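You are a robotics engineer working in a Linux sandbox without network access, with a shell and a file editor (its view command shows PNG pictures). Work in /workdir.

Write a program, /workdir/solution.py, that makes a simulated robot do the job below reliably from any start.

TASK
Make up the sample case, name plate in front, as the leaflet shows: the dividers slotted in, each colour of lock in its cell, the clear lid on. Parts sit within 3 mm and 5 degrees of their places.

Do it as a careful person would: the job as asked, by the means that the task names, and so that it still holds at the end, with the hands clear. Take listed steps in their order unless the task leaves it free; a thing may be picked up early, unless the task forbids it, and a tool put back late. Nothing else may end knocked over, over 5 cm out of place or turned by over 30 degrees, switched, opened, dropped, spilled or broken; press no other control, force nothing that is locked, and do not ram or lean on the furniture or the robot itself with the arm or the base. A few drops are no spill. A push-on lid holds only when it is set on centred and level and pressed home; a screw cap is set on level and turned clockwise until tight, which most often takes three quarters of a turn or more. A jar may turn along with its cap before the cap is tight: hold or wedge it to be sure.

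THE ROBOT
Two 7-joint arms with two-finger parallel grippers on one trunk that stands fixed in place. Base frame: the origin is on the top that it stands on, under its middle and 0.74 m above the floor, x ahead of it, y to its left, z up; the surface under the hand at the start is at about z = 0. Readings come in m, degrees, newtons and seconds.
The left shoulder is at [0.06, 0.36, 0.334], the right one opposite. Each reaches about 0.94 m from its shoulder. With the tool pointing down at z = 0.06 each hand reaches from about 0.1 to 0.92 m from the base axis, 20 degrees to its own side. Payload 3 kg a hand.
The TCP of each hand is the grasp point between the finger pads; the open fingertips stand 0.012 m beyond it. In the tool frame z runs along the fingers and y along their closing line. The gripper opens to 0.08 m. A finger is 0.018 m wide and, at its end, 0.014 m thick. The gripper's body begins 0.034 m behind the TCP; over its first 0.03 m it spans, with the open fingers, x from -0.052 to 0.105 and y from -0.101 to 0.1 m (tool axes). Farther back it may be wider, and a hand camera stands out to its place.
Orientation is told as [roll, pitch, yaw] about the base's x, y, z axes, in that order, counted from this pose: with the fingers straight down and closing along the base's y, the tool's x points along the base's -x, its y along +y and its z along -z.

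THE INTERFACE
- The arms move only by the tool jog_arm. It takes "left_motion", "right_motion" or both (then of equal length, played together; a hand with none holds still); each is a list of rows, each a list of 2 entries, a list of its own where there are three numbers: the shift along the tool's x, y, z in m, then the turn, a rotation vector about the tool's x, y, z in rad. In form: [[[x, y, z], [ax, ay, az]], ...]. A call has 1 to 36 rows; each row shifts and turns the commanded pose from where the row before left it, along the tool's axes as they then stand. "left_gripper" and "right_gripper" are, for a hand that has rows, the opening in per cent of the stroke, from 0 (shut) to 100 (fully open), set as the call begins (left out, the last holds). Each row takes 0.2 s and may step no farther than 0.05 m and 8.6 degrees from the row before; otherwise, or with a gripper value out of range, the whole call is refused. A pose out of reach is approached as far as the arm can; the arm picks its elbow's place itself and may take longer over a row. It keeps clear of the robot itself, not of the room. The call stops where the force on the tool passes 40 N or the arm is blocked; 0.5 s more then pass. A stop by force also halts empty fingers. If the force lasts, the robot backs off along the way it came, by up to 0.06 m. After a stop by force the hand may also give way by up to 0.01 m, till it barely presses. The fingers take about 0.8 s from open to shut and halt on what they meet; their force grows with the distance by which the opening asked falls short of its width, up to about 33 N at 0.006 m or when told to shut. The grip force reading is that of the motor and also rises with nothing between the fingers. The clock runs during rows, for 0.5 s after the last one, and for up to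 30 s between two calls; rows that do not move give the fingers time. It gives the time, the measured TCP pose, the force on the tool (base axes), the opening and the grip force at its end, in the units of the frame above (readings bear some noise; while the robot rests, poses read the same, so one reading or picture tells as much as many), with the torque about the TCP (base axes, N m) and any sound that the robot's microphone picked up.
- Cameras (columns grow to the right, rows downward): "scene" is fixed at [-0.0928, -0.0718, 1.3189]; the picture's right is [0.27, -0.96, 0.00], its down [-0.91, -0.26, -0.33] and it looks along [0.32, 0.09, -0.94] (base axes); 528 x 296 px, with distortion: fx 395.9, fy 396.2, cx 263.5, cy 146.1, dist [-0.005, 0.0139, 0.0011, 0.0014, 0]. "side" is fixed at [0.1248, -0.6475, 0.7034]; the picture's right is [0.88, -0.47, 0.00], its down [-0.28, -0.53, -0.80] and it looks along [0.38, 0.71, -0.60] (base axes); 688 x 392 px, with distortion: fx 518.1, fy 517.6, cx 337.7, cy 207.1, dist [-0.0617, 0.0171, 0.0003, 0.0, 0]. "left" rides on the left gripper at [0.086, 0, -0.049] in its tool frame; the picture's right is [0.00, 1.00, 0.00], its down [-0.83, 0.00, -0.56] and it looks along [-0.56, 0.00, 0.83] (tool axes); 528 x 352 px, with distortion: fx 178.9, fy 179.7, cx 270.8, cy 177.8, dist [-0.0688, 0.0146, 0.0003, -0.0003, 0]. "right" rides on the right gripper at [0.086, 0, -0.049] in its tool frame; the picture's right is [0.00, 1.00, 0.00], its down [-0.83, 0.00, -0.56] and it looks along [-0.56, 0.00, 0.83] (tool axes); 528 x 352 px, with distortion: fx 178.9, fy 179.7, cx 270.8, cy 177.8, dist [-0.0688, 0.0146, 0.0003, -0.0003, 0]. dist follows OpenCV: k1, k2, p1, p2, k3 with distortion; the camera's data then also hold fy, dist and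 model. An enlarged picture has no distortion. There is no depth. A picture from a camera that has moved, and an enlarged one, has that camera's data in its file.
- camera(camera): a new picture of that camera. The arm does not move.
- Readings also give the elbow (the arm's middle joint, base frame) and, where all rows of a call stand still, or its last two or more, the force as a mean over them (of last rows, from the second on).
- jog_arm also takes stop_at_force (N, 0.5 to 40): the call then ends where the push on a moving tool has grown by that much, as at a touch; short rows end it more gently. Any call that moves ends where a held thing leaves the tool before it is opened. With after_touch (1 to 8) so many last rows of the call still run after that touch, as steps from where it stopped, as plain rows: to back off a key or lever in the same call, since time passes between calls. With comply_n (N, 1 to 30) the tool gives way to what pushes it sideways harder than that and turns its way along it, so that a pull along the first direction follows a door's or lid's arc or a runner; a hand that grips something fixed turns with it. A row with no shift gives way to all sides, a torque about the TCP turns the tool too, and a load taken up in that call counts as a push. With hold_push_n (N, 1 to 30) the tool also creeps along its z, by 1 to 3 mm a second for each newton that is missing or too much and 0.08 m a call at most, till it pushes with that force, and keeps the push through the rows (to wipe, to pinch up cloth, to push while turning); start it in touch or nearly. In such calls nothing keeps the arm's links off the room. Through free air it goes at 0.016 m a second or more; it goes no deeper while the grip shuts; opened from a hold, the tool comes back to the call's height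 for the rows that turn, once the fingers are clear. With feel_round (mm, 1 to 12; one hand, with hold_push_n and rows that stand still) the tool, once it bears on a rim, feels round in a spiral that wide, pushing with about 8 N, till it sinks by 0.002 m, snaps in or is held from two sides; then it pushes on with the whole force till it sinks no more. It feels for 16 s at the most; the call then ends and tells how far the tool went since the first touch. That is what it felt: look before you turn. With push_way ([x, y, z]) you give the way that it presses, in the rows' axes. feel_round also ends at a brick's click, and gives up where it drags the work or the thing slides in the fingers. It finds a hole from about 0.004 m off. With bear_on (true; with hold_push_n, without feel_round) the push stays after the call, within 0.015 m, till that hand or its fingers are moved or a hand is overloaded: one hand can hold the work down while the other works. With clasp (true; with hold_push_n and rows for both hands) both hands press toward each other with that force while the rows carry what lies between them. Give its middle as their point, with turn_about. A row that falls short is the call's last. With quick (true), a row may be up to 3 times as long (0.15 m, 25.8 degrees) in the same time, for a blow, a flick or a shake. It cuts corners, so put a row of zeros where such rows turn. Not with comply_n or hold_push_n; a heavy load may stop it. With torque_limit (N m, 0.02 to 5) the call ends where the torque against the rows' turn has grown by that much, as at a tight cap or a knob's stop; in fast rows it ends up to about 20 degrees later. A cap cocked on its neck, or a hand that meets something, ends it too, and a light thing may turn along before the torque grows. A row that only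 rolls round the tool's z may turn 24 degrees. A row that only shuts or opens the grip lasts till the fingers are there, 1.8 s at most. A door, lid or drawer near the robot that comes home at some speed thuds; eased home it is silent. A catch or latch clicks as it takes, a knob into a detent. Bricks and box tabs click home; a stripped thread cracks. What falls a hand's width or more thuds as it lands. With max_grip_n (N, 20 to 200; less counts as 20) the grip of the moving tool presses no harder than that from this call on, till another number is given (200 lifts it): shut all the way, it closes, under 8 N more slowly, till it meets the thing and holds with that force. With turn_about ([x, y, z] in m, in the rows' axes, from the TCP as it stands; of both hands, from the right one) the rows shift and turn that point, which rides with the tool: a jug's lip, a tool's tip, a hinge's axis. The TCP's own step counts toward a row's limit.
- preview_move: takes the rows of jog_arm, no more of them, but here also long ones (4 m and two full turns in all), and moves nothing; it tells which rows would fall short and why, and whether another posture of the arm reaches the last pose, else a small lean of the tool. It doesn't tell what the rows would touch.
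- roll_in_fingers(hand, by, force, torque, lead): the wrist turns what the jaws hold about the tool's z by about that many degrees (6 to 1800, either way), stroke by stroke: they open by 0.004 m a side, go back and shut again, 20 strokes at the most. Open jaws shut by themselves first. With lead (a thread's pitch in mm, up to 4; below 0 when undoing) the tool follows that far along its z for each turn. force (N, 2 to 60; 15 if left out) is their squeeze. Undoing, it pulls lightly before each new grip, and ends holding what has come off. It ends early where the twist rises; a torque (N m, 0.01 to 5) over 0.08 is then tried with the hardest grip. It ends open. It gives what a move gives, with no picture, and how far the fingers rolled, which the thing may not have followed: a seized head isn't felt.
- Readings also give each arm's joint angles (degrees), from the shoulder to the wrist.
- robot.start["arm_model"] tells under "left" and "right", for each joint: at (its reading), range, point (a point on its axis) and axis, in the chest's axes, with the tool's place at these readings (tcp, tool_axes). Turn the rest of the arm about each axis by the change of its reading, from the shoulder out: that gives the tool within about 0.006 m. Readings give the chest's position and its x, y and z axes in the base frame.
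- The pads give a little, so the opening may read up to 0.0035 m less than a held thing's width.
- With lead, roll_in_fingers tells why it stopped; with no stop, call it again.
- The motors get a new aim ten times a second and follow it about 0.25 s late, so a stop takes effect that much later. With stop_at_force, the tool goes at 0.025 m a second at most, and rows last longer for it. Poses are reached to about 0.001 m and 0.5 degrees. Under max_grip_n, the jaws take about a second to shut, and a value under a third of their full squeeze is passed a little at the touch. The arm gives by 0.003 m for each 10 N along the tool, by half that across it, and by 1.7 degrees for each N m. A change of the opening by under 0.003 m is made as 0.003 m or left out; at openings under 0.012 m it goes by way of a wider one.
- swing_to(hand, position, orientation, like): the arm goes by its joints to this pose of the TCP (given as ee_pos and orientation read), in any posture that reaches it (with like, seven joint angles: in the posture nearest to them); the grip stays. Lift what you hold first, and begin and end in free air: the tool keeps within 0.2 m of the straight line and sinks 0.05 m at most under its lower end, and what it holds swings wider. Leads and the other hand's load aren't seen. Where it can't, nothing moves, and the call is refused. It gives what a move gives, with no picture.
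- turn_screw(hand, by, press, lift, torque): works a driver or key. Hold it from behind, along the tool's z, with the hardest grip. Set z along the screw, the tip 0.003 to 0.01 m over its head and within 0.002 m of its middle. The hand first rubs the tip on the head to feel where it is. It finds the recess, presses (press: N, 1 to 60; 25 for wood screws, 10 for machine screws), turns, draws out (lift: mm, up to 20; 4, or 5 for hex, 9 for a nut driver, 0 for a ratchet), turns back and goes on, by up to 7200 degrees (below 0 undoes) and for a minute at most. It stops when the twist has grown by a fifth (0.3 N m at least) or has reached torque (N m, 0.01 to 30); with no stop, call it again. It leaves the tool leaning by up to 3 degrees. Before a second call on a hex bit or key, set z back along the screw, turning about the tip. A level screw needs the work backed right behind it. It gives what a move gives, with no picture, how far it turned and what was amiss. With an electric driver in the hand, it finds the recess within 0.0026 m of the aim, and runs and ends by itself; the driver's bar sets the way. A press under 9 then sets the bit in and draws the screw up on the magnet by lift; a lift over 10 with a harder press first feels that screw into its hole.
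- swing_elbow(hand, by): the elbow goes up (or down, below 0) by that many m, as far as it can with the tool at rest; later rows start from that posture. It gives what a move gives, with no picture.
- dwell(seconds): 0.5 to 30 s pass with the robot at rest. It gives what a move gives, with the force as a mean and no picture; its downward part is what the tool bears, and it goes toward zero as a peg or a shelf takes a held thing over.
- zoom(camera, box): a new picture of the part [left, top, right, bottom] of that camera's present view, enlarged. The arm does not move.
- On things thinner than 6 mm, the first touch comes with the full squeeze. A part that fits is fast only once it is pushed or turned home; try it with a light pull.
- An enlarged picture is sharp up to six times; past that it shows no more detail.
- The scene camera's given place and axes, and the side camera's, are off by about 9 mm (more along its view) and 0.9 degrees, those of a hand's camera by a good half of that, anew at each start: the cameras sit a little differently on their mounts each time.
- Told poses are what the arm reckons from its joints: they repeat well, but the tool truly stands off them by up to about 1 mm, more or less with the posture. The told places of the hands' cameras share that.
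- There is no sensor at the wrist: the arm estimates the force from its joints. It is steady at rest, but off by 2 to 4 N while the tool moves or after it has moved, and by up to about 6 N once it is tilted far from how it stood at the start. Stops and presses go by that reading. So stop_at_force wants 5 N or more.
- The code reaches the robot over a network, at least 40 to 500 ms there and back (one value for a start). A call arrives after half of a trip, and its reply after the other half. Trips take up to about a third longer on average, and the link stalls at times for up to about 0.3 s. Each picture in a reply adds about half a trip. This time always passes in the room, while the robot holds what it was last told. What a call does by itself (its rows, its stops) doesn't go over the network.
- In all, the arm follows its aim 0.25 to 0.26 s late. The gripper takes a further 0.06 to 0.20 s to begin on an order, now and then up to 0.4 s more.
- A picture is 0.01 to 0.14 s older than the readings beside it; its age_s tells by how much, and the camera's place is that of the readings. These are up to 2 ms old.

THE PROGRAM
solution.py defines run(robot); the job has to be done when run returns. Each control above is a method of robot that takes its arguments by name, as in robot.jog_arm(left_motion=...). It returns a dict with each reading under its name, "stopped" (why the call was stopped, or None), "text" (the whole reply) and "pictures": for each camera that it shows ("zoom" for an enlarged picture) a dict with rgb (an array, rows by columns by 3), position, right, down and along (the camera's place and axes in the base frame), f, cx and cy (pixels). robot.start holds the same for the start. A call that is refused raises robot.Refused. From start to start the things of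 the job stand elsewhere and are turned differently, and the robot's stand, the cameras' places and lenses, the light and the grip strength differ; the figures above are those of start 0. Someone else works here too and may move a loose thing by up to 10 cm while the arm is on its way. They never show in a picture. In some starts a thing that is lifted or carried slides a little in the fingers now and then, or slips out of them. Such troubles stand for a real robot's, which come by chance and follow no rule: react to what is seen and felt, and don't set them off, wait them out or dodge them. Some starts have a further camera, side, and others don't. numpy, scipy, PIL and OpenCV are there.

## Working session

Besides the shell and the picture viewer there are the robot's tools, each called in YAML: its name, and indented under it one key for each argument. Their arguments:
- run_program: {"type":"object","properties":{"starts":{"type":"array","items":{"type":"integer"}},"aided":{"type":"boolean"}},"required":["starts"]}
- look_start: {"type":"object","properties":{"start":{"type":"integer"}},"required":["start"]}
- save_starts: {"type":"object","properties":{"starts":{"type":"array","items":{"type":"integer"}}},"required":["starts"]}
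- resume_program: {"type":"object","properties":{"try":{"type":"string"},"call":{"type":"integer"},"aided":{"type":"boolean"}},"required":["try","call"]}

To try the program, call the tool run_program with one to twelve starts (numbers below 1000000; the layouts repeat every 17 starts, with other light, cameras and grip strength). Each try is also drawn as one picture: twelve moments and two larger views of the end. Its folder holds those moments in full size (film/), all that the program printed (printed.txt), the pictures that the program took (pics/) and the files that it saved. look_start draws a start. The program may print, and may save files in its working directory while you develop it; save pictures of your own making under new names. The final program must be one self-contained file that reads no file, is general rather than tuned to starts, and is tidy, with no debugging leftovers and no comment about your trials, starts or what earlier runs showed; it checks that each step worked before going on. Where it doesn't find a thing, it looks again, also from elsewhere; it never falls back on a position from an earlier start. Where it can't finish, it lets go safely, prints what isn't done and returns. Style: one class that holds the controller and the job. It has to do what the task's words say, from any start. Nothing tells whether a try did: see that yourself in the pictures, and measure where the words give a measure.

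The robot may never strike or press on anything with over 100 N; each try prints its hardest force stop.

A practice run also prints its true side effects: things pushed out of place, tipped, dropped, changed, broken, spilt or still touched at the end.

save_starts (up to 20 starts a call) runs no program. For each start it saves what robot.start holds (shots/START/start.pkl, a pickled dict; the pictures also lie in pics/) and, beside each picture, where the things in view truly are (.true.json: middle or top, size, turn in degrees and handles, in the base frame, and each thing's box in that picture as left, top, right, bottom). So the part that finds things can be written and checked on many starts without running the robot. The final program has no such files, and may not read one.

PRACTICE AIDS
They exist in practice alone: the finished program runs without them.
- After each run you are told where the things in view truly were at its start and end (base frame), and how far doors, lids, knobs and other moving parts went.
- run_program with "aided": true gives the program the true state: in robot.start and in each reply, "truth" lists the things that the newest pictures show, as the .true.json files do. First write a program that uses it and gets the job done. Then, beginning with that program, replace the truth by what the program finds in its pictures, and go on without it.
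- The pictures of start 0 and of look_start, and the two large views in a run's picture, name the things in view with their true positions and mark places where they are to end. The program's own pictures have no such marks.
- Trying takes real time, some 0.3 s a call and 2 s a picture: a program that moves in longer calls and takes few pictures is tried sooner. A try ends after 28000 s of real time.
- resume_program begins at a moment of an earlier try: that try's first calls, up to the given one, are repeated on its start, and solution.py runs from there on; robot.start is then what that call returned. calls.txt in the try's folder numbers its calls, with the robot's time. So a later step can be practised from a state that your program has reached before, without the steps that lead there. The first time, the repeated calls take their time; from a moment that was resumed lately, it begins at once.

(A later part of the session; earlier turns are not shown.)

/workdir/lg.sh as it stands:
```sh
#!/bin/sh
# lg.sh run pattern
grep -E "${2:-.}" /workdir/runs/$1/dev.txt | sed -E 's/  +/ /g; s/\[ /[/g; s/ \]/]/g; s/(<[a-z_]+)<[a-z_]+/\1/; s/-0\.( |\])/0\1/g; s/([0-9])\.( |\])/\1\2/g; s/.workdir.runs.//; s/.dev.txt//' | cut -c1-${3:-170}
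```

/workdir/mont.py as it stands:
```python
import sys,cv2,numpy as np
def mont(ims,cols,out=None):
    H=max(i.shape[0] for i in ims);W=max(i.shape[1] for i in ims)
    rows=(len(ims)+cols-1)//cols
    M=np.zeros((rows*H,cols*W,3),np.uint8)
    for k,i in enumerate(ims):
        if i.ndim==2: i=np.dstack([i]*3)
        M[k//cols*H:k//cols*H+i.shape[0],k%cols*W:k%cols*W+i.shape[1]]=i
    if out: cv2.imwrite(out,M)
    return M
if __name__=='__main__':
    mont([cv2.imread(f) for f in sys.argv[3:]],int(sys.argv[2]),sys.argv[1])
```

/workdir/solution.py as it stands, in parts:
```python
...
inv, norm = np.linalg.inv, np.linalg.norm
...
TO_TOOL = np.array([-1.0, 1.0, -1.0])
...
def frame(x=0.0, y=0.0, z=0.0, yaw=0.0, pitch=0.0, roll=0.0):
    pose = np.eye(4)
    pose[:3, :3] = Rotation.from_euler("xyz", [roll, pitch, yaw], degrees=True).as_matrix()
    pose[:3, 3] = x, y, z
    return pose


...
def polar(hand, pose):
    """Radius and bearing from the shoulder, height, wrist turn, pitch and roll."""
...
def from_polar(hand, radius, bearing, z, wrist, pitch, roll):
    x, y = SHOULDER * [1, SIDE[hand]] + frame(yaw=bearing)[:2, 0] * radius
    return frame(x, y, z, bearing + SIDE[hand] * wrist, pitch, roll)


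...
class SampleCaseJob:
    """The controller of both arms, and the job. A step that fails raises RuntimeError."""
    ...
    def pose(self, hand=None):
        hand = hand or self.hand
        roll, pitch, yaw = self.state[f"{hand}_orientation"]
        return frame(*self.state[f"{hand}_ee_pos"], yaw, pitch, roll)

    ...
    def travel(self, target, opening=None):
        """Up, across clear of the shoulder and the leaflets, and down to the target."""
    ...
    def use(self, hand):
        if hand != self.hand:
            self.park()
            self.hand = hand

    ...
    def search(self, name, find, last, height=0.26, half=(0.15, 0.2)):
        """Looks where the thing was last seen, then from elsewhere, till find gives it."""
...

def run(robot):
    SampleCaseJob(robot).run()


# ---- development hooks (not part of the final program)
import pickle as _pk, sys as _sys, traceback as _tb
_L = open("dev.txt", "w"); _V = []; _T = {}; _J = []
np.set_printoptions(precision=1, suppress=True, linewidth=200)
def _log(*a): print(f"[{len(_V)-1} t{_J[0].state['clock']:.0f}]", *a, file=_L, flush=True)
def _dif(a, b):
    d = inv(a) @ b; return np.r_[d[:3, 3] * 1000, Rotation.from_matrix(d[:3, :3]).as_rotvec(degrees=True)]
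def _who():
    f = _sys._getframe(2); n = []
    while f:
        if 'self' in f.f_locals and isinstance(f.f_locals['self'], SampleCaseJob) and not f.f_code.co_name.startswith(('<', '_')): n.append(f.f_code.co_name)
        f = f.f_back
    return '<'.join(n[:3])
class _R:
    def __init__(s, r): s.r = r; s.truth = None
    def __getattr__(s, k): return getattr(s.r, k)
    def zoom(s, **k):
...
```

run_program:
  starts: [18,36,37,5,23,41,25,44,28,29,48,50]
  aided: true

```text
start 18: the program ran to its end; ended at 1157 s after 598 calls; force stops 0; side effects: none; picture: runs/015_start18/film.png
truly, at the start (base frame, m): sample case middle [0.264, -0.045, 0.019], turned -75.0 degrees; long divider middle [0.494, 0.172, 0.017], turned -100.0 degrees; short divider middle [0.399, 0.188, 0.017], turned -100.0 degrees; short divider middle [0.43, 0.183, 0.017], turned -100.0 degrees; short divider middle [0.462, 0.178, 0.017], turned -100.0 degrees; red sample lock middle [0.497, -0.031, 0.009], turned -85.0 degrees; orange sample lock middle [0.425, -0.079, 0.009], turned -95.0 degrees; yellow sample lock middle [0.467, -0.198, 0.009], turned -68.0 degrees; green sample lock middle [0.422, 0.081, 0.009], turned -87.0 degrees; blue sample lock middle [0.353, -0.206, 0.009], turned -69.0 degrees; purple sample lock middle [0.5, -0.127, 0.009], turned -127.0 degrees; white sample lock middle [0.399, -0.016, 0.009], turned -84.0 degrees; black sample lock middle [0.504, 0.037, 0.009], turned -117.0 degrees; clear case lid middle [0.233, 0.192, 0.012], turned -104.0 degrees; lock leaflet middle [0.639, -0.42, 0.133], turned -90.0 degrees; sample leaflet middle [0.649, 0.046, 0.133], turned -90.0 degrees
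truly, at the end (base frame, m): sample case middle [0.264, -0.043, 0.019], turned -75.0 degrees; long divider middle [0.264, -0.043, 0.018], turned -75.0 degrees; short divider middle [0.253, 0.001, 0.018], turned 14.0 degrees; short divider middle [0.264, -0.043, 0.018], turned 14.0 degrees; short divider middle [0.276, -0.087, 0.018], turned 15.0 degrees; red sample lock middle [0.278, 0.03, 0.015], turned -76.0 degrees; orange sample lock middle [0.289, -0.014, 0.015], turned -74.0 degrees; yellow sample lock middle [0.3, -0.058, 0.015], turned -75.0 degrees; green sample lock middle [0.312, -0.1, 0.015], turned -76.0 degrees; blue sample lock middle [0.217, 0.014, 0.015], turned -76.0 degrees; purple sample lock middle [0.23, -0.029, 0.015], turned -75.0 degrees; white sample lock middle [0.241, -0.072, 0.015], turned -75.0 degrees; black sample lock middle [0.253, -0.117, 0.015], turned -70.0 degrees; clear case lid middle [0.265, -0.043, 0.042], turned -76.0 degrees; large plunger middle [0.49, -0.511, 0.023], turned -90.0 degrees; large plunger middle [0.49, -0.465, 0.023], turned -90.0 degrees
slot in divider 1: the right hand does not get there
slot in divider 2: the divider does not go into its slots
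slot in divider 3: the divider does not go into its slots
slot in divider 4: the divider does not go into its slots
lay in the red lock: the lock is not where it was
The case is made up.
13 worst mm 1.6 deg 5 tilt 0

start 36: the program ran to its end; ended at 888 s after 427 calls; force stops 0; side effects: none; picture: runs/015_start36/film.png
truly, at the start (base frame, m): sample case middle [0.273, -0.037, 0.019], turned -85.0 degrees; long divider middle [0.474, 0.185, 0.017], turned -107.0 degrees; short divider middle [0.382, 0.213, 0.017], turned -107.0 degrees; short divider middle [0.413, 0.204, 0.017], turned -107.0 degrees; short divider middle [0.443, 0.195, 0.017], turned -107.0 degrees; red sample lock middle [0.496, -0.006, 0.009], turned 97.0 degrees; orange sample lock middle [0.344, -0.192, 0.009], turned -128.0 degrees; yellow sample lock middle [0.494, -0.136, 0.009], turned -95.0 degrees; green sample lock middle [0.402, 0.042, 0.009], turned -84.0 degrees; blue sample lock middle [0.43, -0.079, 0.009], turned -61.0 degrees; purple sample lock middle [0.418, -0.17, 0.009], turned -58.0 degrees; white sample lock middle [0.409, -0.017, 0.009], turned -92.0 degrees; black sample lock middle [0.489, 0.064, 0.009], turned -93.0 degrees; clear case lid middle [0.223, 0.205, 0.012], turned -94.0 degrees; sample leaflet middle [0.648, 0.113, 0.133], turned -90.0 degrees; lock leaflet middle [0.639, -0.42, 0.133], turned -90.0 degrees
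truly, at the end (base frame, m): sample case middle [0.273, -0.038, 0.019], turned -85.0 degrees; long divider middle [0.274, -0.038, 0.018], turned -85.0 degrees; short divider middle [0.27, 0.007, 0.018], turned -176.0 degrees; short divider middle [0.274, -0.038, 0.018], turned -175.0 degrees; short divider middle [0.277, -0.082, 0.018], turned -176.0 degrees; red sample lock middle [0.3, 0.032, 0.015], turned -86.0 degrees; orange sample lock middle [0.303, -0.013, 0.015], turned -84.0 degrees; yellow sample lock middle [0.307, -0.057, 0.015], turned -86.0 degrees; green sample lock middle [0.31, -0.103, 0.015], turned -85.0 degrees; blue sample lock middle [0.237, 0.026, 0.015], turned -84.0 degrees; purple sample lock middle [0.242, -0.018, 0.015], turned -86.0 degrees; white sample lock middle [0.245, -0.063, 0.015], turned -86.0 degrees; black sample lock middle [0.25, -0.107, 0.015], turned -84.0 degrees; clear case lid middle [0.274, -0.038, 0.042], turned -85.0 degrees; large plunger middle [0.49, -0.511, 0.023], turned -90.0 degrees; large spring middle [0.43, -0.467, 0.021], turned -90.0 degrees
The case is made up.
13 worst mm 1.8 deg 1 tilt 0

start 37: the program ran to its end; ended at 1303 s after 593 calls; force stops 0; side effects: none; picture: runs/015_start37/film.png
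truly, at the start (base frame, m): sample case middle [0.27, -0.037, 0.019], turned -84.0 degrees; long divider middle [0.49, 0.22, 0.017], turned -91.0 degrees; short divider middle [0.394, 0.222, 0.017], turned -91.0 degrees; short divider middle [0.426, 0.221, 0.017], turned -91.0 degrees; short divider middle [0.458, 0.22, 0.017], turned -91.0 degrees; red sample lock middle [0.493, -0.023, 0.009], turned -93.0 degrees; orange sample lock middle [0.405, -0.075, 0.009], turned -97.0 degrees; yellow sample lock middle [0.489, -0.19, 0.009], turned 21.0 degrees; green sample lock middle [0.407, 0.05, 0.009], turned -63.0 degrees; blue sample lock middle [0.385, -0.183, 0.009], turned -51.0 degrees; purple sample lock middle [0.493, -0.116, 0.009], turned -75.0 degrees; white sample lock middle [0.412, -0.014, 0.009], turned -77.0 degrees; black sample lock middle [0.485, 0.061, 0.009], turned -69.0 degrees; clear case lid middle [0.287, 0.189, 0.012], turned -86.0 degrees; sample leaflet middle [0.641, 0.076, 0.133], turned -90.0 degrees; lock leaflet middle [0.639, -0.42, 0.133], turned -90.0 degrees
truly, at the end (base frame, m): sample case middle [0.271, -0.035, 0.019], turned -84.0 degrees; long divider middle [0.272, -0.034, 0.018], turned -85.0 degrees; short divider middle [0.267, 0.01, 0.018], turned -174.0 degrees; short divider middle [0.271, -0.035, 0.018], turned -175.0 degrees; short divider middle [0.276, -0.079, 0.018], turned -175.0 degrees; red sample lock middle [0.297, 0.035, 0.015], turned -83.0 degrees; orange sample lock middle [0.3, -0.009, 0.015], turned -85.0 degrees; yellow sample lock middle [0.305, -0.055, 0.015], turned -85.0 degrees; green sample lock middle [0.31, -0.098, 0.015], turned -85.0 degrees; blue sample lock middle [0.245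, 0.029, 0.024], turned -86.0 degrees; purple sample lock middle [0.493, -0.116, 0.009], turned -75.0 degrees; white sample lock middle [0.412, -0.014, 0.009], turned -77.0 degrees; black sample lock middle [0.485, 0.061, 0.009], turned -69.0 degrees; clear case lid middle [0.287, 0.189, 0.012], turned -86.0 degrees; large plunger middle [0.49, -0.511, 0.023], turned -90.0 degrees; large spring middle [0.43, -0.467, 0.021], turned -90.0 degrees
slot in divider 1: the divider does not go into its slots
slot in divider 1: the divider does not go into its slots
slot in divider 1: the divider does not go down
slot in divider 1: the divider does not go down
lay in the blue lock: the lock does not lie in its cell
lay in the blue lock: the right hand does not get there
lay in the blue lock: the blue lock is nowhere to be seen
lay in the blue lock: the blue lock is nowhere to be seen
lay in the blue lock: the blue lock is nowhere to be seen
lay in the blue lock: the blue lock is nowhere to be seen
lay in the blue lock: the blue lock is nowhere to be seen
lay in the blue lock: the blue lock is nowhere to be seen
Not done: lay in the blue lock, lay in the purple lock, lay in the white lock, lay in the black lock, check the locks, put the lid on
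13 worst mm 289.4 deg 15 tilt 32

start 5: the program ran to its end; ended at 848 s after 423 calls; force stops 0; side effects: none; picture: runs/015_start5/film.png
truly, at the start (base frame, m): sample case middle [0.265, -0.131, 0.019], turned -77.0 degrees; long divider middle [0.493, 0.192, 0.017], turned -82.0 degrees; short divider middle [0.398, 0.179, 0.017], turned -82.0 degrees; short divider middle [0.43, 0.183, 0.017], turned -82.0 degrees; short divider middle [0.462, 0.187, 0.017], turned -82.0 degrees; red sample lock middle [0.472, 0.07, 0.009], turned -90.0 degrees; orange sample lock middle [0.424, -0.116, 0.009], turned -94.0 degrees; yellow sample lock middle [0.503, -0.191, 0.009], turned -87.0 degrees; green sample lock middle [0.408, 0.056, 0.009], turned -87.0 degrees; blue sample lock middle [0.423, -0.199, 0.009], turned -59.0 degrees; purple sample lock middle [0.502, -0.084, 0.009], turned -91.0 degrees; white sample lock middle [0.431, -0.019, 0.009], turned -77.0 degrees; black sample lock middle [0.503, -0.005, 0.009], turned -96.0 degrees; clear case lid middle [0.258, 0.135, 0.012], turned -118.0 degrees; sample leaflet middle [0.639, 0.01, 0.133], turned -90.0 degrees; large spring middle [0.43, -0.333, 0.021], turned -90.0 degrees
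truly, at the end (base frame, m): sample case middle [0.265, -0.131, 0.019], turned -77.0 degrees; long divider middle [0.265, -0.131, 0.018], turned -77.0 degrees; short divider middle [0.255, -0.088, 0.018], turned 13.0 degrees; short divider middle [0.265, -0.132, 0.018], turned 13.0 degrees; short divider middle [0.276, -0.175, 0.018], turned 13.0 degrees; red sample lock middle [0.281, -0.059, 0.015], turned -76.0 degrees; orange sample lock middle [0.29, -0.103, 0.015], turned -77.0 degrees; yellow sample lock middle [0.299, -0.146, 0.015], turned -78.0 degrees; green sample lock middle [0.311, -0.19, 0.015], turned -78.0 degrees; blue sample lock middle [0.221, -0.073, 0.015], turned -78.0 degrees; purple sample lock middle [0.231, -0.116, 0.015], turned -76.0 degrees; white sample lock middle [0.24, -0.16, 0.015], turned -76.0 degrees; black sample lock middle [0.25, -0.204, 0.015], turned -78.0 degrees; clear case lid middle [0.266, -0.131, 0.042], turned -77.0 degrees; large plunger middle [0.49, -0.515, 0.023], turned -90.0 degrees; large plunger middle [0.49, -0.561, 0.023], turned -90.0 degrees
The case is made up.
13 worst mm 1.5 deg 1 tilt 0

start 23: the program ran to its end; ended at 954 s after 452 calls; force stops 0; side effects: none; picture: runs/015_start23/film.png
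truly, at the start (base frame, m): sample case middle [0.267, -0.062, 0.019], turned -114.0 degrees; long divider middle [0.476, 0.21, 0.017], turned -104.0 degrees; short divider middle [0.383, 0.232, 0.017], turned -104.0 degrees; short divider middle [0.414, 0.225, 0.017], turned -104.0 degrees; short divider middle [0.445, 0.217, 0.017], turned -104.0 degrees; red sample lock middle [0.496, -0.012, 0.009], turned -90.0 degrees; orange sample lock middle [0.428, -0.075, 0.009], turned -92.0 degrees; yellow sample lock middle [0.497, -0.199, 0.009], turned -121.0 degrees; green sample lock middle [0.386, 0.093, 0.009], turned -95.0 degrees; blue sample lock middle [0.415, -0.136, 0.009], turned -64.0 degrees; purple sample lock middle [0.503, -0.071, 0.009], turned -103.0 degrees; white sample lock middle [0.416, -0.009, 0.009], turned -85.0 degrees; black sample lock middle [0.485, 0.042, 0.009], turned -94.0 degrees; clear case lid middle [0.224, 0.2, 0.012], turned -123.0 degrees; sample leaflet middle [0.642, 0.061, 0.133], turned -90.0 degrees; large spring middle [0.43, -0.283, 0.021], turned -90.0 degrees
truly, at the end (base frame, m): sample case middle [0.267, -0.063, 0.019], turned -114.0 degrees; long divider middle [0.267, -0.063, 0.018], turned -114.0 degrees; short divider middle [0.285, -0.022, 0.018], turned 156.0 degrees; short divider middle [0.268, -0.063, 0.018], turned 156.0 degrees; short divider middle [0.249, -0.104, 0.018], turned 156.0 degrees; red sample lock middle [0.323, -0.015, 0.015], turned -113.0 degrees; orange sample lock middle [0.304, -0.055, 0.015], turned -112.0 degrees; yellow sample lock middle [0.286, -0.096, 0.015], turned -114.0 degrees; green sample lock middle [0.269, -0.137, 0.015], turned -115.0 degrees; blue sample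 lock middle [0.267, 0.01, 0.015], turned -114.0 degrees; purple sample lock middle [0.249, -0.029, 0.015], turned -115.0 degrees; white sample lock middle [0.231, -0.072, 0.015], turned -114.0 degrees; black sample lock middle [0.212, -0.112, 0.015], turned -112.0 degrees; clear case lid middle [0.267, -0.062, 0.042], turned -114.0 degrees; large plunger middle [0.49, -0.511, 0.023], turned -90.0 degrees; large spring middle [0.43, -0.467, 0.021], turned -90.0 degrees
The case is made up.
13 worst mm 1.4 deg 2 tilt 0

start 41: the program ran to its end; ended at 894 s after 424 calls; force stops 0; side effects: none; picture: runs/015_start41/film.png
truly, at the start (base frame, m): sample case middle [0.284, -0.032, 0.019], turned -81.0 degrees; long divider middle [0.485, 0.288, 0.017], turned -91.0 degrees; short divider middle [0.389, 0.29, 0.017], turned -91.0 degrees; short divider middle [0.421, 0.289, 0.017], turned -91.0 degrees; short divider middle [0.453, 0.289, 0.017], turned -91.0 degrees; red sample lock middle [0.505, 0.037, 0.009], turned -89.0 degrees; orange sample lock middle [0.424, -0.037, 0.009], turned -121.0 degrees; yellow sample lock middle [0.503, -0.121, 0.009], turned -95.0 degrees; green sample lock middle [0.429, 0.154, 0.009], turned 15.0 degrees; blue sample lock middle [0.414, -0.135, 0.009], turned 88.0 degrees; purple sample lock middle [0.501, -0.019, 0.009], turned -80.0 degrees; white sample lock middle [0.413, 0.035, 0.009], turned -94.0 degrees; black sample lock middle [0.496, 0.12, 0.009], turned -93.0 degrees; clear case lid middle [0.253, 0.209, 0.012], turned -53.0 degrees; lock leaflet middle [0.639, -0.37, 0.133], turned -90.0 degrees; sample leaflet middle [0.645, 0.126, 0.133], turned -91.0 degrees
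truly, at the end (base frame, m): sample case middle [0.284, -0.032, 0.019], turned -81.0 degrees; long divider middle [0.285, -0.032, 0.018], turned -81.0 degrees; short divider middle [0.279, 0.012, 0.018], turned 9.0 degrees; short divider middle [0.285, -0.032, 0.018], turned 9.0 degrees; short divider middle [0.292, -0.077, 0.018], turned 9.0 degrees; red sample lock middle [0.306, 0.039, 0.015], turned -81.0 degrees; orange sample lock middle [0.312, -0.006, 0.015], turned -81.0 degrees; yellow sample lock middle [0.319, -0.049, 0.015], turned -81.0 degrees; green sample lock middle [0.325, -0.094, 0.015], turned -83.0 degrees; blue sample lock middle [0.244, 0.03, 0.015], turned -81.0 degrees; purple sample lock middle [0.252, -0.015, 0.015], turned -81.0 degrees; white sample lock middle [0.259, -0.059, 0.015], turned -81.0 degrees; black sample lock middle [0.264, -0.104, 0.015], turned -76.0 degrees; clear case lid middle [0.286, -0.033, 0.042], turned -81.0 degrees; large plunger middle [0.49, -0.461, 0.023], turned -90.0 degrees; large spring middle [0.43, -0.417, 0.021], turned -90.0 degrees
The case is made up.
13 worst mm 1.9 deg 5 tilt 0

start 25: the program ran to its end; ended at 1132 s after 564 calls; force stops 0; side effects: none; picture: runs/015_start25/film.png
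truly, at the start (base frame, m): sample case middle [0.28, 0.01, 0.019], turned -111.0 degrees; long divider middle [0.498, 0.272, 0.017], turned -82.0 degrees; short divider middle [0.403, 0.258, 0.017], turned -82.0 degrees; short divider middle [0.435, 0.262, 0.017], turned -82.0 degrees; short divider middle [0.467, 0.267, 0.017], turned -82.0 degrees; red sample lock middle [0.503, 0.083, 0.009], turned -84.0 degrees; orange sample lock middle [0.423, 0.028, 0.009], turned -80.0 degrees; yellow sample lock middle [0.487, -0.1, 0.009], turned -71.0 degrees; green sample lock middle [0.424, 0.155, 0.009], turned -99.0 degrees; blue sample lock middle [0.456, -0.044, 0.009], turned -93.0 degrees; purple sample lock middle [0.495, 0.025, 0.009], turned -96.0 degrees; white sample lock middle [0.429, 0.083, 0.009], turned -82.0 degrees; black sample lock middle [0.503, 0.145, 0.009], turned -96.0 degrees; clear case lid middle [0.302, 0.314, 0.012], turned -91.0 degrees; lock leaflet middle [0.639, -0.32, 0.133], turned -90.0 degrees; sample leaflet middle [0.639, 0.16, 0.133], turned -90.0 degrees
truly, at the end (base frame, m): sample case middle [0.28, 0.01, 0.019], turned -111.0 degrees; long divider middle [0.28, 0.01, 0.018], turned -111.0 degrees; short divider middle [0.296, 0.052, 0.018], turned -21.0 degrees; short divider middle [0.28, 0.01, 0.018], turned -21.0 degrees; short divider middle [0.265, -0.032, 0.018], turned -21.0 degrees; red sample lock middle [0.333, 0.062, 0.015], turned -109.0 degrees; orange sample lock middle [0.317, 0.02, 0.015], turned -110.0 degrees; yellow sample lock middle [0.301, -0.022, 0.015], turned -114.0 degrees; green sample lock middle [0.286, -0.064, 0.015], turned -112.0 degrees; blue sample lock middle [0.276, 0.083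, 0.015], turned -110.0 degrees; purple sample lock middle [0.259, 0.041, 0.015], turned -111.0 degrees; white sample lock middle [0.244, 0.0, 0.015], turned -112.0 degrees; black sample lock middle [0.228, -0.042, 0.015], turned -112.0 degrees; clear case lid middle [0.28, 0.009, 0.042], turned -111.0 degrees; return spring middle [0.46, -0.625, 0.023], turned -90.0 degrees; large plunger middle [0.49, -0.411, 0.023], turned -90.0 degrees
slot in divider 1: the right hand does not get there
The case is made up.
13 worst mm 1.1 deg 3 tilt 0

start 44: the program ran to its end; ended at 771 s after 354 calls; force stops 0; side effects: none; picture: runs/015_start44/film.png
truly, at the start (base frame, m): sample case middle [0.236, -0.065, 0.019], turned -103.0 degrees; long divider middle [0.375, 0.194, 0.017], turned -107.0 degrees; short divider middle [0.283, 0.223, 0.017], turned -107.0 degrees; short divider middle [0.314, 0.213, 0.017], turned -107.0 degrees; short divider middle [0.345, 0.204, 0.017], turned -107.0 degrees; red sample lock middle [0.442, -0.021, 0.009], turned -81.0 degrees; orange sample lock middle [0.386, -0.07, 0.009], turned -92.0 degrees; yellow sample lock middle [0.488, -0.177, 0.009], turned -85.0 degrees; green sample lock middle [0.301, 0.102, 0.009], turned -103.0 degrees; blue sample lock middle [0.381, -0.191, 0.009], turned -101.0 degrees; purple sample lock middle [0.451, -0.119, 0.009], turned -96.0 degrees; white sample lock middle [0.371, 0.012, 0.009], turned -82.0 degrees; black sample lock middle [0.446, 0.089, 0.009], turned -85.0 degrees; clear case lid middle [0.122, 0.178, 0.012], turned -114.0 degrees; sample leaflet middle [0.591, 0.069, 0.133], turned -89.0 degrees; lock leaflet middle [0.589, -0.42, 0.133],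 turned -90.0 degrees
truly, at the end (base frame, m): sample case middle [0.236, -0.065, 0.019], turned -103.0 degrees; long divider middle [0.237, -0.065, 0.018], turned -103.0 degrees; short divider middle [0.247, -0.021, 0.018], turned 167.0 degrees; short divider middle [0.237, -0.065, 0.018], turned 167.0 degrees; short divider middle [0.226, -0.109, 0.018], turned -13.0 degrees; red sample lock middle [0.281, -0.007, 0.015], turned -102.0 degrees; orange sample lock middle [0.271, -0.05, 0.015], turned -103.0 degrees; yellow sample lock middle [0.262, -0.094, 0.015], turned -103.0 degrees; green sample lock middle [0.252, -0.138, 0.015], turned -104.0 degrees; blue sample lock middle [0.22, 0.007, 0.015], turned -102.0 degrees; purple sample lock middle [0.211, -0.037, 0.015], turned -103.0 degrees; white sample lock middle [0.202, -0.081, 0.015], turned -103.0 degrees; black sample lock middle [0.192, -0.125, 0.015], turned -103.0 degrees; clear case lid middle [0.149, 0.262, 0.012], turned -113.0 degrees; lock leaflet middle [0.589, -0.42, 0.133], turned -90.0 degrees; large plunger middle [0.44, -0.511, 0.023], turned -90.0 degrees
put the lid on: the right hand does not get there
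put the lid on: the right hand does not get there
put the lid on: the right hand does not get there
put the lid on: the right hand does not get there
put the lid on: the right hand does not get there
put the lid on: the right hand does not get there
put the lid on: the lid is not where it was
put the lid on: the right hand does not get there
Not done: put the lid on
13 worst mm 340.0 deg 10 tilt 0

start 28: the program ran to its end; ended at 823 s after 391 calls; force stops 0; side effects: none; picture: runs/015_start28/film.png
truly, at the start (base frame, m): sample case middle [0.283, -0.036, 0.019], turned -89.0 degrees; long divider middle [0.457, 0.275, 0.017], turned -113.0 degrees; short divider middle [0.369, 0.312, 0.017], turned -113.0 degrees; short divider middle [0.398, 0.3, 0.017], turned -113.0 degrees; short divider middle [0.428, 0.287, 0.017], turned -113.0 degrees; red sample lock middle [0.501, 0.03, 0.009], turned -89.0 degrees; orange sample lock middle [0.401, -0.019, 0.009], turned -94.0 degrees; yellow sample lock middle [0.503, -0.091, 0.009], turned -87.0 degrees; green sample lock middle [0.432, 0.124, 0.009], turned -69.0 degrees; blue sample lock middle [0.413, -0.119, 0.009], turned 144.0 degrees; purple sample lock middle [0.498, -0.149, 0.009], turned -92.0 degrees; white sample lock middle [0.432, 0.059, 0.009], turned -107.0 degrees; black sample lock middle [0.503, 0.095, 0.009], turned -96.0 degrees; clear case lid middle [0.225, 0.221, 0.012], turned -95.0 degrees; divider holder middle [0.413, 0.293, 0.007], turned -113.0 degrees; sample leaflet middle [0.639, 0.11, 0.133], turned -90.0 degrees
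truly, at the end (base frame, m): sample case middle [0.283, -0.036, 0.019], turned -89.0 degrees; long divider middle [0.284, -0.036, 0.018], turned -89.0 degrees; short divider middle [0.283, 0.009, 0.018], turned -179.0 degrees; short divider middle [0.284, -0.036, 0.018], turned -179.0 degrees; short divider middle [0.285, -0.081, 0.018], turned -179.0 degrees; red sample lock middle [0.314, 0.032, 0.015], turned -89.0 degrees; orange sample lock middle [0.314, -0.013, 0.015], turned -88.0 degrees; yellow sample lock middle [0.316, -0.058, 0.015], turned -90.0 degrees; green sample lock middle [0.316, -0.102, 0.015], turned -88.0 degrees; blue sample lock middle [0.252, 0.031, 0.015], turned -89.0 degrees; purple sample lock middle [0.252, -0.014, 0.015], turned -89.0 degrees; white sample lock middle [0.254, -0.058, 0.015], turned -89.0 degrees; black sample lock middle [0.254, -0.105, 0.015], turned -85.0 degrees; clear case lid middle [0.283, -0.035, 0.042], turned -89.0 degrees; large plunger middle [0.49, -0.461, 0.023], turned -90.0 degrees; large spring middle [0.43, -0.417, 0.021], turned -90.0 degrees
lay in the green lock: the lock is not where it was
The case is made up.
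13 worst mm 1.4 deg 4 tilt 0

start 29: the program ran to its end; ended at 843 s after 369 calls; force stops 0; side effects: none; picture: runs/015_start29/film.png
truly, at the start (base frame, m): sample case middle [0.268, -0.05, 0.019], turned -79.0 degrees; long divider middle [0.492, 0.188, 0.017], turned -89.0 degrees; short divider middle [0.396, 0.186, 0.017], turned -89.0 degrees; short divider middle [0.428, 0.186, 0.017], turned -89.0 degrees; short divider middle [0.46, 0.187, 0.017], turned -89.0 degrees; red sample lock middle [0.504, -0.02, 0.009], turned -86.0 degrees; orange sample lock middle [0.367, -0.204, 0.009], turned -99.0 degrees; yellow sample lock middle [0.428, -0.073, 0.009], turned -74.0 degrees; green sample lock middle [0.397, 0.087, 0.009], turned -102.0 degrees; blue sample lock middle [0.446, -0.148, 0.009], turned -107.0 degrees; purple sample lock middle [0.502, -0.073, 0.009], turned -92.0 degrees; white sample lock middle [0.429, 0.012, 0.009], turned -93.0 degrees; black sample lock middle [0.502, 0.066, 0.009], turned -90.0 degrees; clear case lid middle [0.284, 0.227, 0.012], turned -81.0 degrees; lock leaflet middle [0.639, -0.42, 0.133], turned -90.0 degrees; large plunger middle [0.49, -0.373, 0.023], turned -90.0 degrees
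truly, at the end (base frame, m): sample case middle [0.268, -0.051, 0.019], turned -79.0 degrees; long divider middle [0.269, -0.051, 0.018], turned -79.0 degrees; short divider middle [0.26, -0.007, 0.018], turned -169.0 degrees; short divider middle [0.268, -0.051, 0.018], turned -169.0 degrees; short divider middle [0.277, -0.095, 0.018], turned -169.0 degrees; red sample lock middle [0.287, 0.021, 0.015], turned -79.0 degrees; orange sample lock middle [0.295, -0.024, 0.015], turned -79.0 degrees; yellow sample lock middle [0.303, -0.066, 0.015], turned -79.0 degrees; green sample lock middle [0.311, -0.11, 0.015], turned -80.0 degrees; blue sample lock middle [0.225, 0.009, 0.015], turned -80.0 degrees; purple sample lock middle [0.234, -0.035, 0.015], turned -80.0 degrees; white sample lock middle [0.243, -0.079, 0.015], turned -79.0 degrees; black sample lock middle [0.25, -0.124, 0.015], turned -77.0 degrees; clear case lid middle [0.27, -0.051, 0.042], turned -79.0 degrees; large plunger middle [0.49, -0.511, 0.023], turned -90.0 degrees; large spring middle [0.43, -0.467, 0.021], turned -90.0 degrees
lay in the white lock: the lock is not where it was
The case is made up.
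13 worst mm 1.7 deg 2 tilt 0

start 48: the program ran to its end; ended at 819 s after 381 calls; force stops 0; side effects: none; picture: runs/015_start48/film.png
truly, at the start (base frame, m): sample case middle [0.251, 0.063, 0.019], turned -95.0 degrees; long divider middle [0.492, 0.324, 0.017], turned -103.0 degrees; short divider middle [0.398, 0.345, 0.017], turned -103.0 degrees; short divider middle [0.429, 0.338, 0.017], turned -103.0 degrees; short divider middle [0.46, 0.331, 0.017], turned -103.0 degrees; red sample lock middle [0.502, 0.078, 0.009], turned -90.0 degrees; orange sample lock middle [0.316, -0.086, 0.009], turned -87.0 degrees; yellow sample lock middle [0.416, 0.019, 0.009], turned -75.0 degrees; green sample lock middle [0.425, 0.142, 0.009], turned -104.0 degrees; blue sample lock middle [0.418, -0.114, 0.009], turned -71.0 degrees; purple sample lock middle [0.498, -0.044, 0.009], turned -92.0 degrees; white sample lock middle [0.421, 0.077, 0.009], turned -85.0 degrees; black sample lock middle [0.414, 0.22, 0.009], turned -118.0 degrees; clear case lid middle [0.274, 0.334, 0.012], turned 103.0 degrees; sample leaflet middle [0.646, 0.149, 0.133], turned -89.0 degrees; divider holder middle [0.445, 0.334, 0.007], turned -103.0 degrees
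truly, at the end (base frame, m): sample case middle [0.251, 0.063, 0.019], turned -95.0 degrees; long divider middle [0.252, 0.063, 0.018], turned 85.0 degrees; short divider middle [0.256, 0.108, 0.018], turned 175.0 degrees; short divider middle [0.251, 0.063, 0.018], turned 175.0 degrees; short divider middle [0.247, 0.018, 0.018], turned 175.0 degrees; red sample lock middle [0.288, 0.126, 0.015], turned -94.0 degrees; orange sample lock middle [0.284, 0.082, 0.015], turned -95.0 degrees; yellow sample lock middle [0.28, 0.037, 0.015], turned -95.0 degrees; green sample lock middle [0.276, -0.008, 0.015], turned -94.0 degrees; blue sample lock middle [0.228, 0.132, 0.015], turned -94.0 degrees; purple sample lock middle [0.223, 0.088, 0.015], turned -97.0 degrees; white sample lock middle [0.219, 0.043, 0.015], turned -95.0 degrees; black sample lock middle [0.215, -0.001, 0.015], turned -94.0 degrees; clear case lid middle [0.251, 0.063, 0.042], turned 85.0 degrees; return spring middle [0.46, -0.625, 0.023], turned -90.0 degrees; large plunger middle [0.49, -0.411, 0.023], turned -90.0 degrees
lay in the green lock: the lock is not where it was
The case is made up.
13 worst mm 1.4 deg 2 tilt 0

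start 50: the program ran to its end; ended at 828 s after 426 calls; force stops 0; side effects: none; picture: runs/015_start50/film.png
truly, at the start (base frame, m): sample case middle [0.277, -0.08, 0.019], turned -84.0 degrees; long divider middle [0.465, 0.238, 0.017], turned -97.0 degrees; short divider middle [0.37, 0.25, 0.017], turned -97.0 degrees; short divider middle [0.402, 0.246, 0.017], turned -97.0 degrees; short divider middle [0.433, 0.242, 0.017], turned -97.0 degrees; red sample lock middle [0.503, -0.017, 0.009], turned -84.0 degrees; orange sample lock middle [0.433, -0.077, 0.009], turned -92.0 degrees; yellow sample lock middle [0.486, -0.215, 0.009], turned -119.0 degrees; green sample lock middle [0.382, 0.093, 0.009], turned -76.0 degrees; blue sample lock middle [0.397, -0.165, 0.009], turned -175.0 degrees; purple sample lock middle [0.47, -0.148, 0.009], turned -118.0 degrees; white sample lock middle [0.424, 0.009, 0.009], turned -101.0 degrees; black sample lock middle [0.47, 0.093, 0.009], turned -78.0 degrees; clear case lid middle [0.243, 0.193, 0.012], turned -74.0 degrees; sample leaflet middle [0.639, 0.06, 0.133], turned -90.0 degrees; lock leaflet middle [0.639, -0.42, 0.133], turned -90.0 degrees
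truly, at the end (base frame, m): sample case middle [0.277, -0.08, 0.019], turned -84.0 degrees; long divider middle [0.277, -0.08, 0.018], turned -84.0 degrees; short divider middle [0.272, -0.035, 0.018], turned -174.0 degrees; short divider middle [0.277, -0.08, 0.018], turned -174.0 degrees; short divider middle [0.282, -0.124, 0.018], turned -174.0 degrees; red sample lock middle [0.301, -0.011, 0.015], turned -84.0 degrees; orange sample lock middle [0.306, -0.054, 0.015], turned -82.0 degrees; yellow sample lock middle [0.311, -0.098, 0.015], turned -84.0 degrees; green sample lock middle [0.316, -0.143, 0.015], turned -84.0 degrees; blue sample lock middle [0.239, -0.017, 0.015], turned -83.0 degrees; purple sample lock middle [0.244, -0.061, 0.015], turned -83.0 degrees; white sample lock middle [0.248, -0.105, 0.015], turned -84.0 degrees; black sample lock middle [0.254, -0.15, 0.015], turned -82.0 degrees; clear case lid middle [0.278, -0.081, 0.042], turned -84.0 degrees; large plunger middle [0.49, -0.511, 0.023], turned -90.0 degrees; large spring middle [0.43, -0.467, 0.021], turned -90.0 degrees
lay in the white lock: the lock is not where it was
The case is made up.
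13 worst mm 1.3 deg 2 tilt 0
```

```bash
cd /workdir; for s in 18 25 44; do ./lg.sh 015_start$s 'TROUBLE.*hand' 160 | sed 's/TROUBLE the right hand does not get there//'; done; for s in 18 37; do echo == $s; ./lg.sh 015_start$s 'mount ';  ./lg.sh 015_start$s 'insert_divider|check_divider' 160 | grep -v refit | sed -E 's/(_divider)?<slot_divider( divider)?//; s/(feel [a-z]+ [-0-9.]*).*/\1/; s/^\[([0-9]+) t[0-9]+\]/\1/' | paste -sd' ' | sed 's/ \([0-9]* fit insert\)/\n\1/g' | sed -E 's/[0-9]+ (feel)/\1/g' | cut -c1-330 | head -11; done
```

```text
[9 t94]  right [403 186.8 161.1 -50.5 4 163.8]
[9 t98]  right [407 257.2 161.1 50.5 4 -163.8]
[74 t679]  right [123.1 178.2 63 0 0 126.3]
[75 t692]  right [122.8 177.9 63 0 0 156.3]
[76 t704]  right [123.1 177.8 63 0 0 66.3]
[77 t717]  right [122.9 177.9 63 0 0 -113.7]
[78 t729]  right [122.8 178.1 63 0 0 6.3]
[79 t741]  right [123.1 177.9 63 0 0 -173.7]
[82 t764]  right [150.5 261.6 63 0 0 126.5]
== 18
[3 t23] solve_mount 0.38
[3 t23] mount left [-0.8 -3.3 -0.5 -0.1 -0.1 0] [264.6 -44.7 0 0 0 14.7]
[7 t52] solve_mount 0.32
[7 t52] mount right [-1 1.8 -7.4 0.3 0.3 0.2] [264.6 -45.2 0 0 0 14.7]
15 fit insert [-0.1 -0.2 0 0 0 0.3] 1.00 err [0 0.1 -0.5] 0.6 tilt 0 feel insert 1.8 16 fit check [-0.3 0 1.2 0 -0.1 0] 0.99 err [0 -0.2 1.2] 0.7 tilt 0
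20 fit insert [-0.1 -0.3 0 0.3 0 0.1] 1.00 err [-0.1 0.1 2.7] -0.0 tilt 3 feel insert 4.0
22 fit insert [-0.3 -0.1 0 0.1 0 0.2] 0.99 err [-0.2 -0.3 1.9] 0.1 tilt 0 feel insert 3.7
24 fit insert [0 0 0 0.1 0 0] 0.99 err [0 -0.3 1.8] 0.6 tilt 0 feel insert 3.9
26 fit insert [0 0 0 0.1 0 0.1] 0.99 err [0.4 -0.4 1.7] 0.6 tilt 0 feel insert 3.8
30 fit insert [-0.1 -0.4 0 0 0 0.3] 1.00 err [0.1 0 0.3] -0.2 tilt 0 feel insert 2.0 31 fit check [-0.2 0 0.2 0 -0.7 0] 1.00 err [-0.3 -0.3 0.2] 0.7 tilt 0
35 fit insert [0.1 -0.3 0 0.1 0 0.2] 1.00 err [-0.2 -0.7 2.8] 0.0 tilt 4 feel insert 3.9
37 fit insert [-0.4 0 0 0.2 0 0.1] 1.00 err [0 -0.4 2.3] 0.6 tilt 0 feel insert 4.1
39 fit insert [0 0 0 0.1 0 0] 0.99 err [0.2 -0.1 1.9] 0.2 tilt 0 feel insert 4.0
41 fit insert [0 0 0 0.1 0 0] 0.99 err [0 0.1 1.8] 0.5 tilt 0 feel insert 32.9
45 fit insert [0.1 -0.4 0 0 0 0.3] 1.00 err [0.5 -0.4 0.6] -0.2 tilt 1 feel insert 2.2 46 fit check [-1.1 0 1.2 0 -0.4 0] 1.00 err [-0.7 -0.5 1.2] 0.6 tilt 0
== 37
[3 t24] solve_mount 0.36
[3 t24] mount left [-4.4 -5.2 -6.5 0.5 0 0] [270.5 -36.7 0 0 0 5.6]
[7 t55] solve_mount 0.29
[7 t55] mount right [0.3 -4 -1.4 0.1 0 0] [270.5 -36.7 0 0 0 5.6]
15 fit insert [-0.5 0.4 0 -0.1 0 -0.1] 0.76 err [0 -0.2 2.3] -0.5 tilt 2 feel insert 3.9
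17 fit insert [0.1 0 0 -0.1 0 0] 0.76 err [-0.2 -0.1 1.7] -0.5 tilt 1 feel insert 3.7
19 fit insert [0 0 0 -0.1 0 0] 0.78 err [-0.1 -0.2 1.2] -0.4 tilt 0 feel insert 3.5
21 fit insert [0 0 0 0 0 0] 0.77 err [-0.1 0.1 1.4] -0.5 tilt 0 feel insert 15.6
25 fit insert [-0.1 0.6 0 -0.1 0 0] 0.68 err [-0.5 -0.3 0.1] -0.5 tilt 0 feel insert 4.5
27 fit insert [-0.3 -0.3 0 0 0 -0.1] 0.77 err [-0.4 -0.6 2.6] 0.1 tilt 1 feel insert 4.6
29 fit insert [0 0 0 0 0 0] 0.78 err [-0.6 -0.1 2.7] 0.1 tilt 0 feel insert 4.4
31 fit insert [0 0.1 0 0.4 0 0] 0.78 err [-0.3 -0.4 2.6] 0.2 tilt 1 feel insert 16.0
35 fit insert [-0.3 0.6 0 0 0 0] 0.69 err [-0.4 0.1 -0.2] 0.4 tilt 0 feel insert 2.1 36 fit check [0.7 0 2.4 0 -0.5 0] 0.90 err [-0.1 -0.4 2.4] -0.6 tilt 0 feel check 3.1 37 fit check [0.7 0 2.3 0 -0.5 0] 0.88 err [-0.1 -0.2 2.3] -0.7 tilt 0 feel check 3.4 38 fit check [0.8 0 2.4 0 -0.5 0] 0.91 err [-0.4 0.1 2.4] -0.6 tilt 0 fee
51 fit insert [0.1 0.4 0 0 0 -0.2] 0.84 err [0.7 -0.1 0.1] -0.5 tilt 1 feel insert 2.1 52 fit check [-0.5 0 1.3 0 -0.4 0] 0.66 err [0.1 -0.1 1.3] -0.7 tilt 0
56 fit insert [-0.3 0.4 0 0 0 -0.2] 0.88 err [0.4 0 -0.2] 0.2 tilt 0 feel insert 2.0 57 fit check [-0.4 0 1.1 0 -0.2 0] 0.99 err [0.3 0.2 1.1] 0.3 tilt 0
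```

```bash
cd /workdir && ./lg.sh 015_start37 '^\[(18|19|20|21|22|31) ' 260 | sed 's/the force on the tool changed by as much as was asked; the commanded pose now l*//' | grep -v find_; ./lg.sh 015_start18 '^\[(40|41) ' 260 | sed 's/the force on the tool changed by as much as was asked; the commanded pose now l*//';  python3 off.py 015_start37 21 36 52 015_start18 41 015_start37 $(./lg.sh 015_start37 'cell.*blu' | cut -d' ' -f1 | tr -d '[' | head -1) 015_start41 $(./lg.sh 015_start41 'cell.*bla' | cut -d' ' -f1 | tr -d '[' | tail -1)
```

```text
[18 t173] fit refit_case<hover_at_case le case [0 -0.3 0 0 0 0] 0.84 err [0.5 -0.1 0] -0.5 tilt 0
[19 t173] fit insert_divider<slot_divider divider [0 0 0 -0.1 0 0] 0.78 err [-0.1 -0.2 1.2] -0.4 tilt 0
[19 t177] STOP follow<move stopped in row 13 (right hand): [0.2731, -0.0502, 0.0295] [-1.5, -2.0, 0.8] 0.0026
[19 t182] feel insert_divider<slot_divider 3.5 [0.4 -0.7 3.5 0 0 0.1] [-1.6, -1.9, -0.4]
[20 t185] fit refit_case<hover_at_case le case [0 -0.4 0 0 0 -0.1] 0.87 err [0.1 0.5 0] -0.5 tilt 0
[21 t185] fit insert_divider<slot_divider divider [0 0 0 0 0 0] 0.77 err [-0.1 0.1 1.4] -0.5 tilt 0
[21 t192] STOP follow<move stopped in row 10 (right hand): [0.2724, -0.0489, 0.0416] [-0.9, -0.3, -0.2] 0.0025
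[21 t196] feel insert_divider<slot_divider 15.6 [-0.1 0.3 15.6 -0.1 -0.3 0.1] [-0.8, -0.3, 0.0]
[21 t204] STOP follow<move stopped in row 5 (right hand):  [0.4646, 0.2072, 0.031] [-0.7, 1.0, 2.1] 0.0025
[21 t207] feel let_go<attempt 4.1 [0.4 0.1 4.1 0.3 0.3 0.1] [-0.5, 0.5, 1.6]
[21 t211] TROUBLE the divider does not go into its slots right 
[31 t280] fit insert_divider<slot_divider divider [0 0.1 0 0.4 0 0] 0.78 err [-0.3 -0.4 2.6] 0.2 tilt 1
[31 t286] STOP follow<move stopped in row 10 (right hand): [0.2737, -0.0497, 0.0418] [-1.2, -1.4, -1.4] 0.0025
[31 t290] feel insert_divider<slot_divider 16.0 [-0.7 0.2 16 -0.2 -0.3 0.1] [-0.8, -0.8, -1.6]
[31 t300] STOP follow<move stopped in row 5 (right hand):  [0.465, 0.2072, 0.0319] [0.6, -2.4, 1.2] 0.0025
[31 t304] feel let_go<attempt 5.2 [0.3 -0.3 5.2 -0.4 0.2 -0.4] [0.2, -1.9, 0.7]
[31 t308] TROUBLE the divider does not go into its slots right 
[40 t362] fit refit_case<hover_at_case le case [0 0.1 0 0 0 -0.1] 0.91 err [0.2 -0.4 0] 0.7 tilt 0
[41 t362] fit insert_divider<slot_divider divider [0 0 0 0.1 0 0] 0.99 err [0 0.1 1.8] 0.5 tilt 0
[41 t368] STOP follow<move stopped in row 4 (left hand): i [0.2798, -0.0411, 0.0594] [-0.1, -1.5, -1.1] 0.0022
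[41 t371] feel insert_divider<slot_divider 32.9 [-0.1 0.1 32.9 -0.1 0.1 -0.4] [-1.8, -2.5, 0.4]
[41 t382] STOP follow<move stopped in row 3 (left hand): i [0.398, 0.1715, 0.037] [-1.0, -0.9, -1.4] 0.0022
[41 t385] feel let_go<attempt 9.9 [-0.1 -0.4 9.9 -0.4 0 -0.4] [-1.0, -0.9, -1.4]
[41 t388] TROUBLE the divider does not go into its slots left 
```

View /workdir/v/a.png

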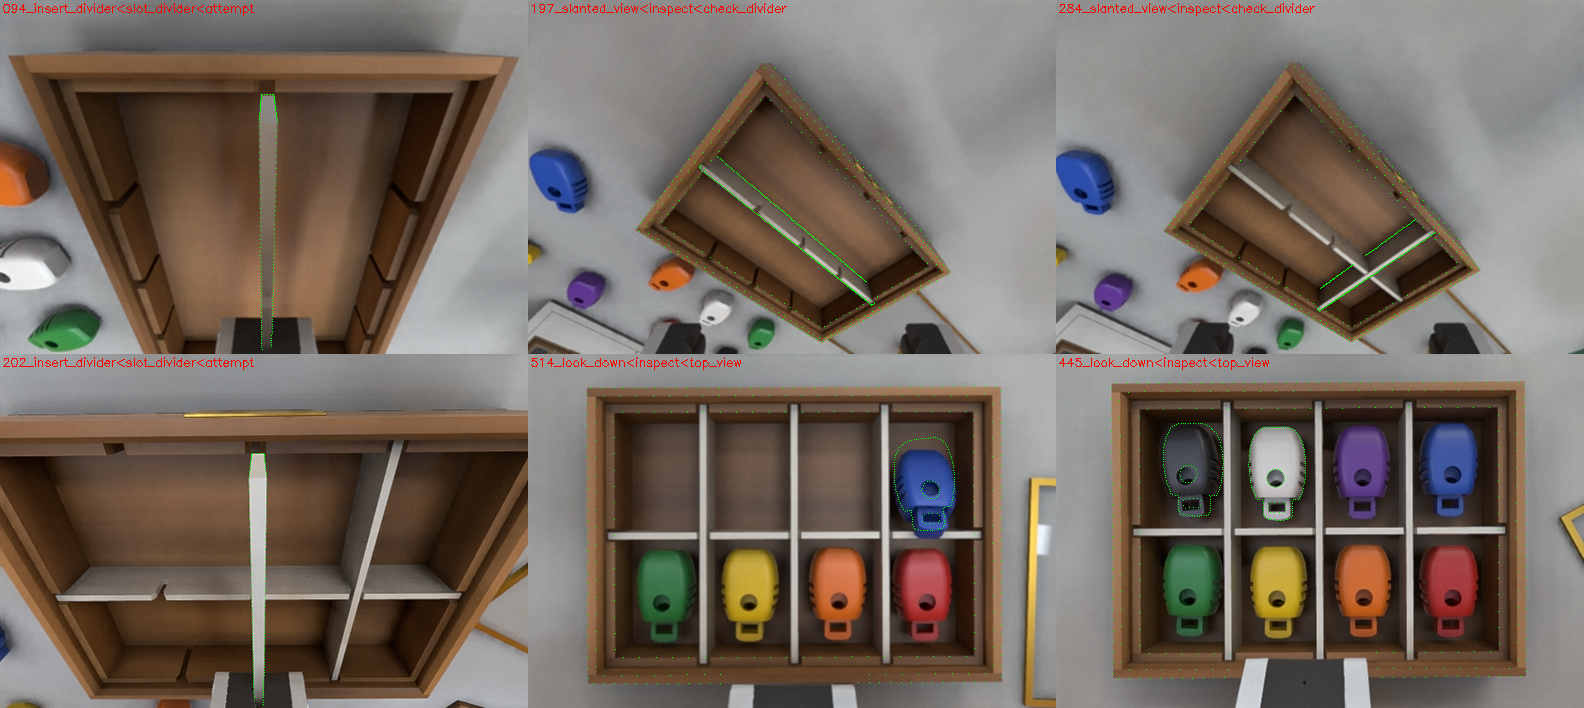

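```bash
cd /workdir && python3 - <<'E'
import glob,re,numpy as np
from collections import defaultdict
np.set_printoptions(precision=1,suppress=True,linewidth=200)
D=defaultdict(list)
for f in glob.glob('runs/01[45]_start*/dev.txt'):
    w=False
    for l in open(f):
        if 'feel lay_lock' in l: w=True
        if w and ' cell [' in l:
            m=re.search(r'cell \[(.*?)\] ([\d.]+) (\w+)',l);D[m.group(3)].append([float(x) for x in m.group(1).split()]);w=False
for k,d in D.items(): d=np.array(d);print(k,len(d),d.mean(0),d.std(0),np.sort(d[:,0]))
E
grep -n . runs/015_start44/calls.txt | awk '$2>660 && $2<672' | head -8
cp solution.py keep.py; python3 - <<'E'
s=open('/workdir/solution.py').read().split('# ---- development hooks')[0]
s+='''
def run(robot):
    j=SampleCaseJob(robot)
    print(j.state['left_joint angles'],j.state['right_joint angles'])
    def pv(h,T):
        rows=[];a=j.pose(h);A,B=polar(h,a),polar(h,T)
        for v in np.linspace(A,B,7)[1:]:
            p=from_polar(h,*v);st=inv(a)@p;a=p
            rows.append([(st[:3,3]*TO_TOOL).tolist(),(Rotation.from_matrix(st[:3,:3]).as_rotvec()*TO_TOOL).tolist()])
        r=robot.preview_move(**{h+'_motion':rows});return r['text']
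    f=open('pv.txt','w')
    for h in ('right','left'):
      j.use(h);j.travel(frame(.3,.1,.1,0))
      for xy in ((.123,.178),(.15,.262)):
        for tilt,way in [(0,0)]+[(t,w) for t in (15,30) for w in (-90,-45,0)]:
            for yaw in (0,180):
                T=frame(*xy,.018,way,tilt)@frame(yaw=yaw)
                print(h,xy,tilt,way,yaw,pv(h,T).replace('\\n',' '),file=f,flush=True)
'''
open('/workdir/solution.py','w').write(s)
E
```

```text
red 17 [1.  0.5 0.6] [1.7 0.9 6.1] [-0.6 -0.3 -0.2 -0.2 -0.2  0.1  0.2  0.5  0.5  0.6  0.6  0.8  0.8  1.   3.3  4.7  5.5]
ora 17 [ 0.1  0.3 -0.9] [0.3 0.7 1.1] [-0.5 -0.3 -0.2 -0.1 -0.1 -0.1  0.   0.2  0.2  0.2  0.3  0.3  0.3  0.4  0.4  0.6  0.6]
yel 16 [ 0.7  0.  -0.2] [1.4 0.9 1.5] [-0.9 -0.8 -0.5 -0.1  0.   0.   0.   0.1  0.4  0.6  0.6  0.7  0.9  2.7  3.2  4. ]
gre 16 [ 0.8 -0.3  2.3] [1.4 1.1 5.4] [-1.8 -0.6 -0.4 -0.4  0.1  0.1  0.2  0.4  0.7  1.5  1.6  1.7  1.7  2.   2.9  3.8]
blu 16 [ 1.   0.4 -0.4] [2.5 0.7 2.7] [-2.7 -1.2 -1.  -0.8 -0.5 -0.4 -0.3 -0.   0.3  0.3  0.5  2.7  3.9  4.2  5.6  5.7]
pur 15 [ 0.6  0.1 -0.3] [2.4 0.7 1.2] [-3.5 -1.8 -1.3 -0.8 -0.7 -0.7 -0.4 -0.   0.3  0.5  0.6  3.8  4.1  4.4  5. ]
whi 15 [0.9 0.1 0.2] [2.1 0.6 1.7] [-1.7 -0.9 -0.5 -0.5 -0.5 -0.3 -0.3  0.1  0.2  0.5  0.8  3.5  4.2  4.4  4.7]
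bla 15 [ 0.5  1.5 -2.7] [2.5 1.1 1. ] [-2.4 -1.9 -1.5 -1.  -0.8 -0.4 -0.4 -0.3 -0.3 -0.1  0.6  0.7  5.1  5.2  5.7]
302:302 660.9 s jog_arm
303:303 668.6 s jog_arm
304:304 669.6 s jog_arm
305:305 670.8 s jog_arm
306:306 670.9 s zoom
```

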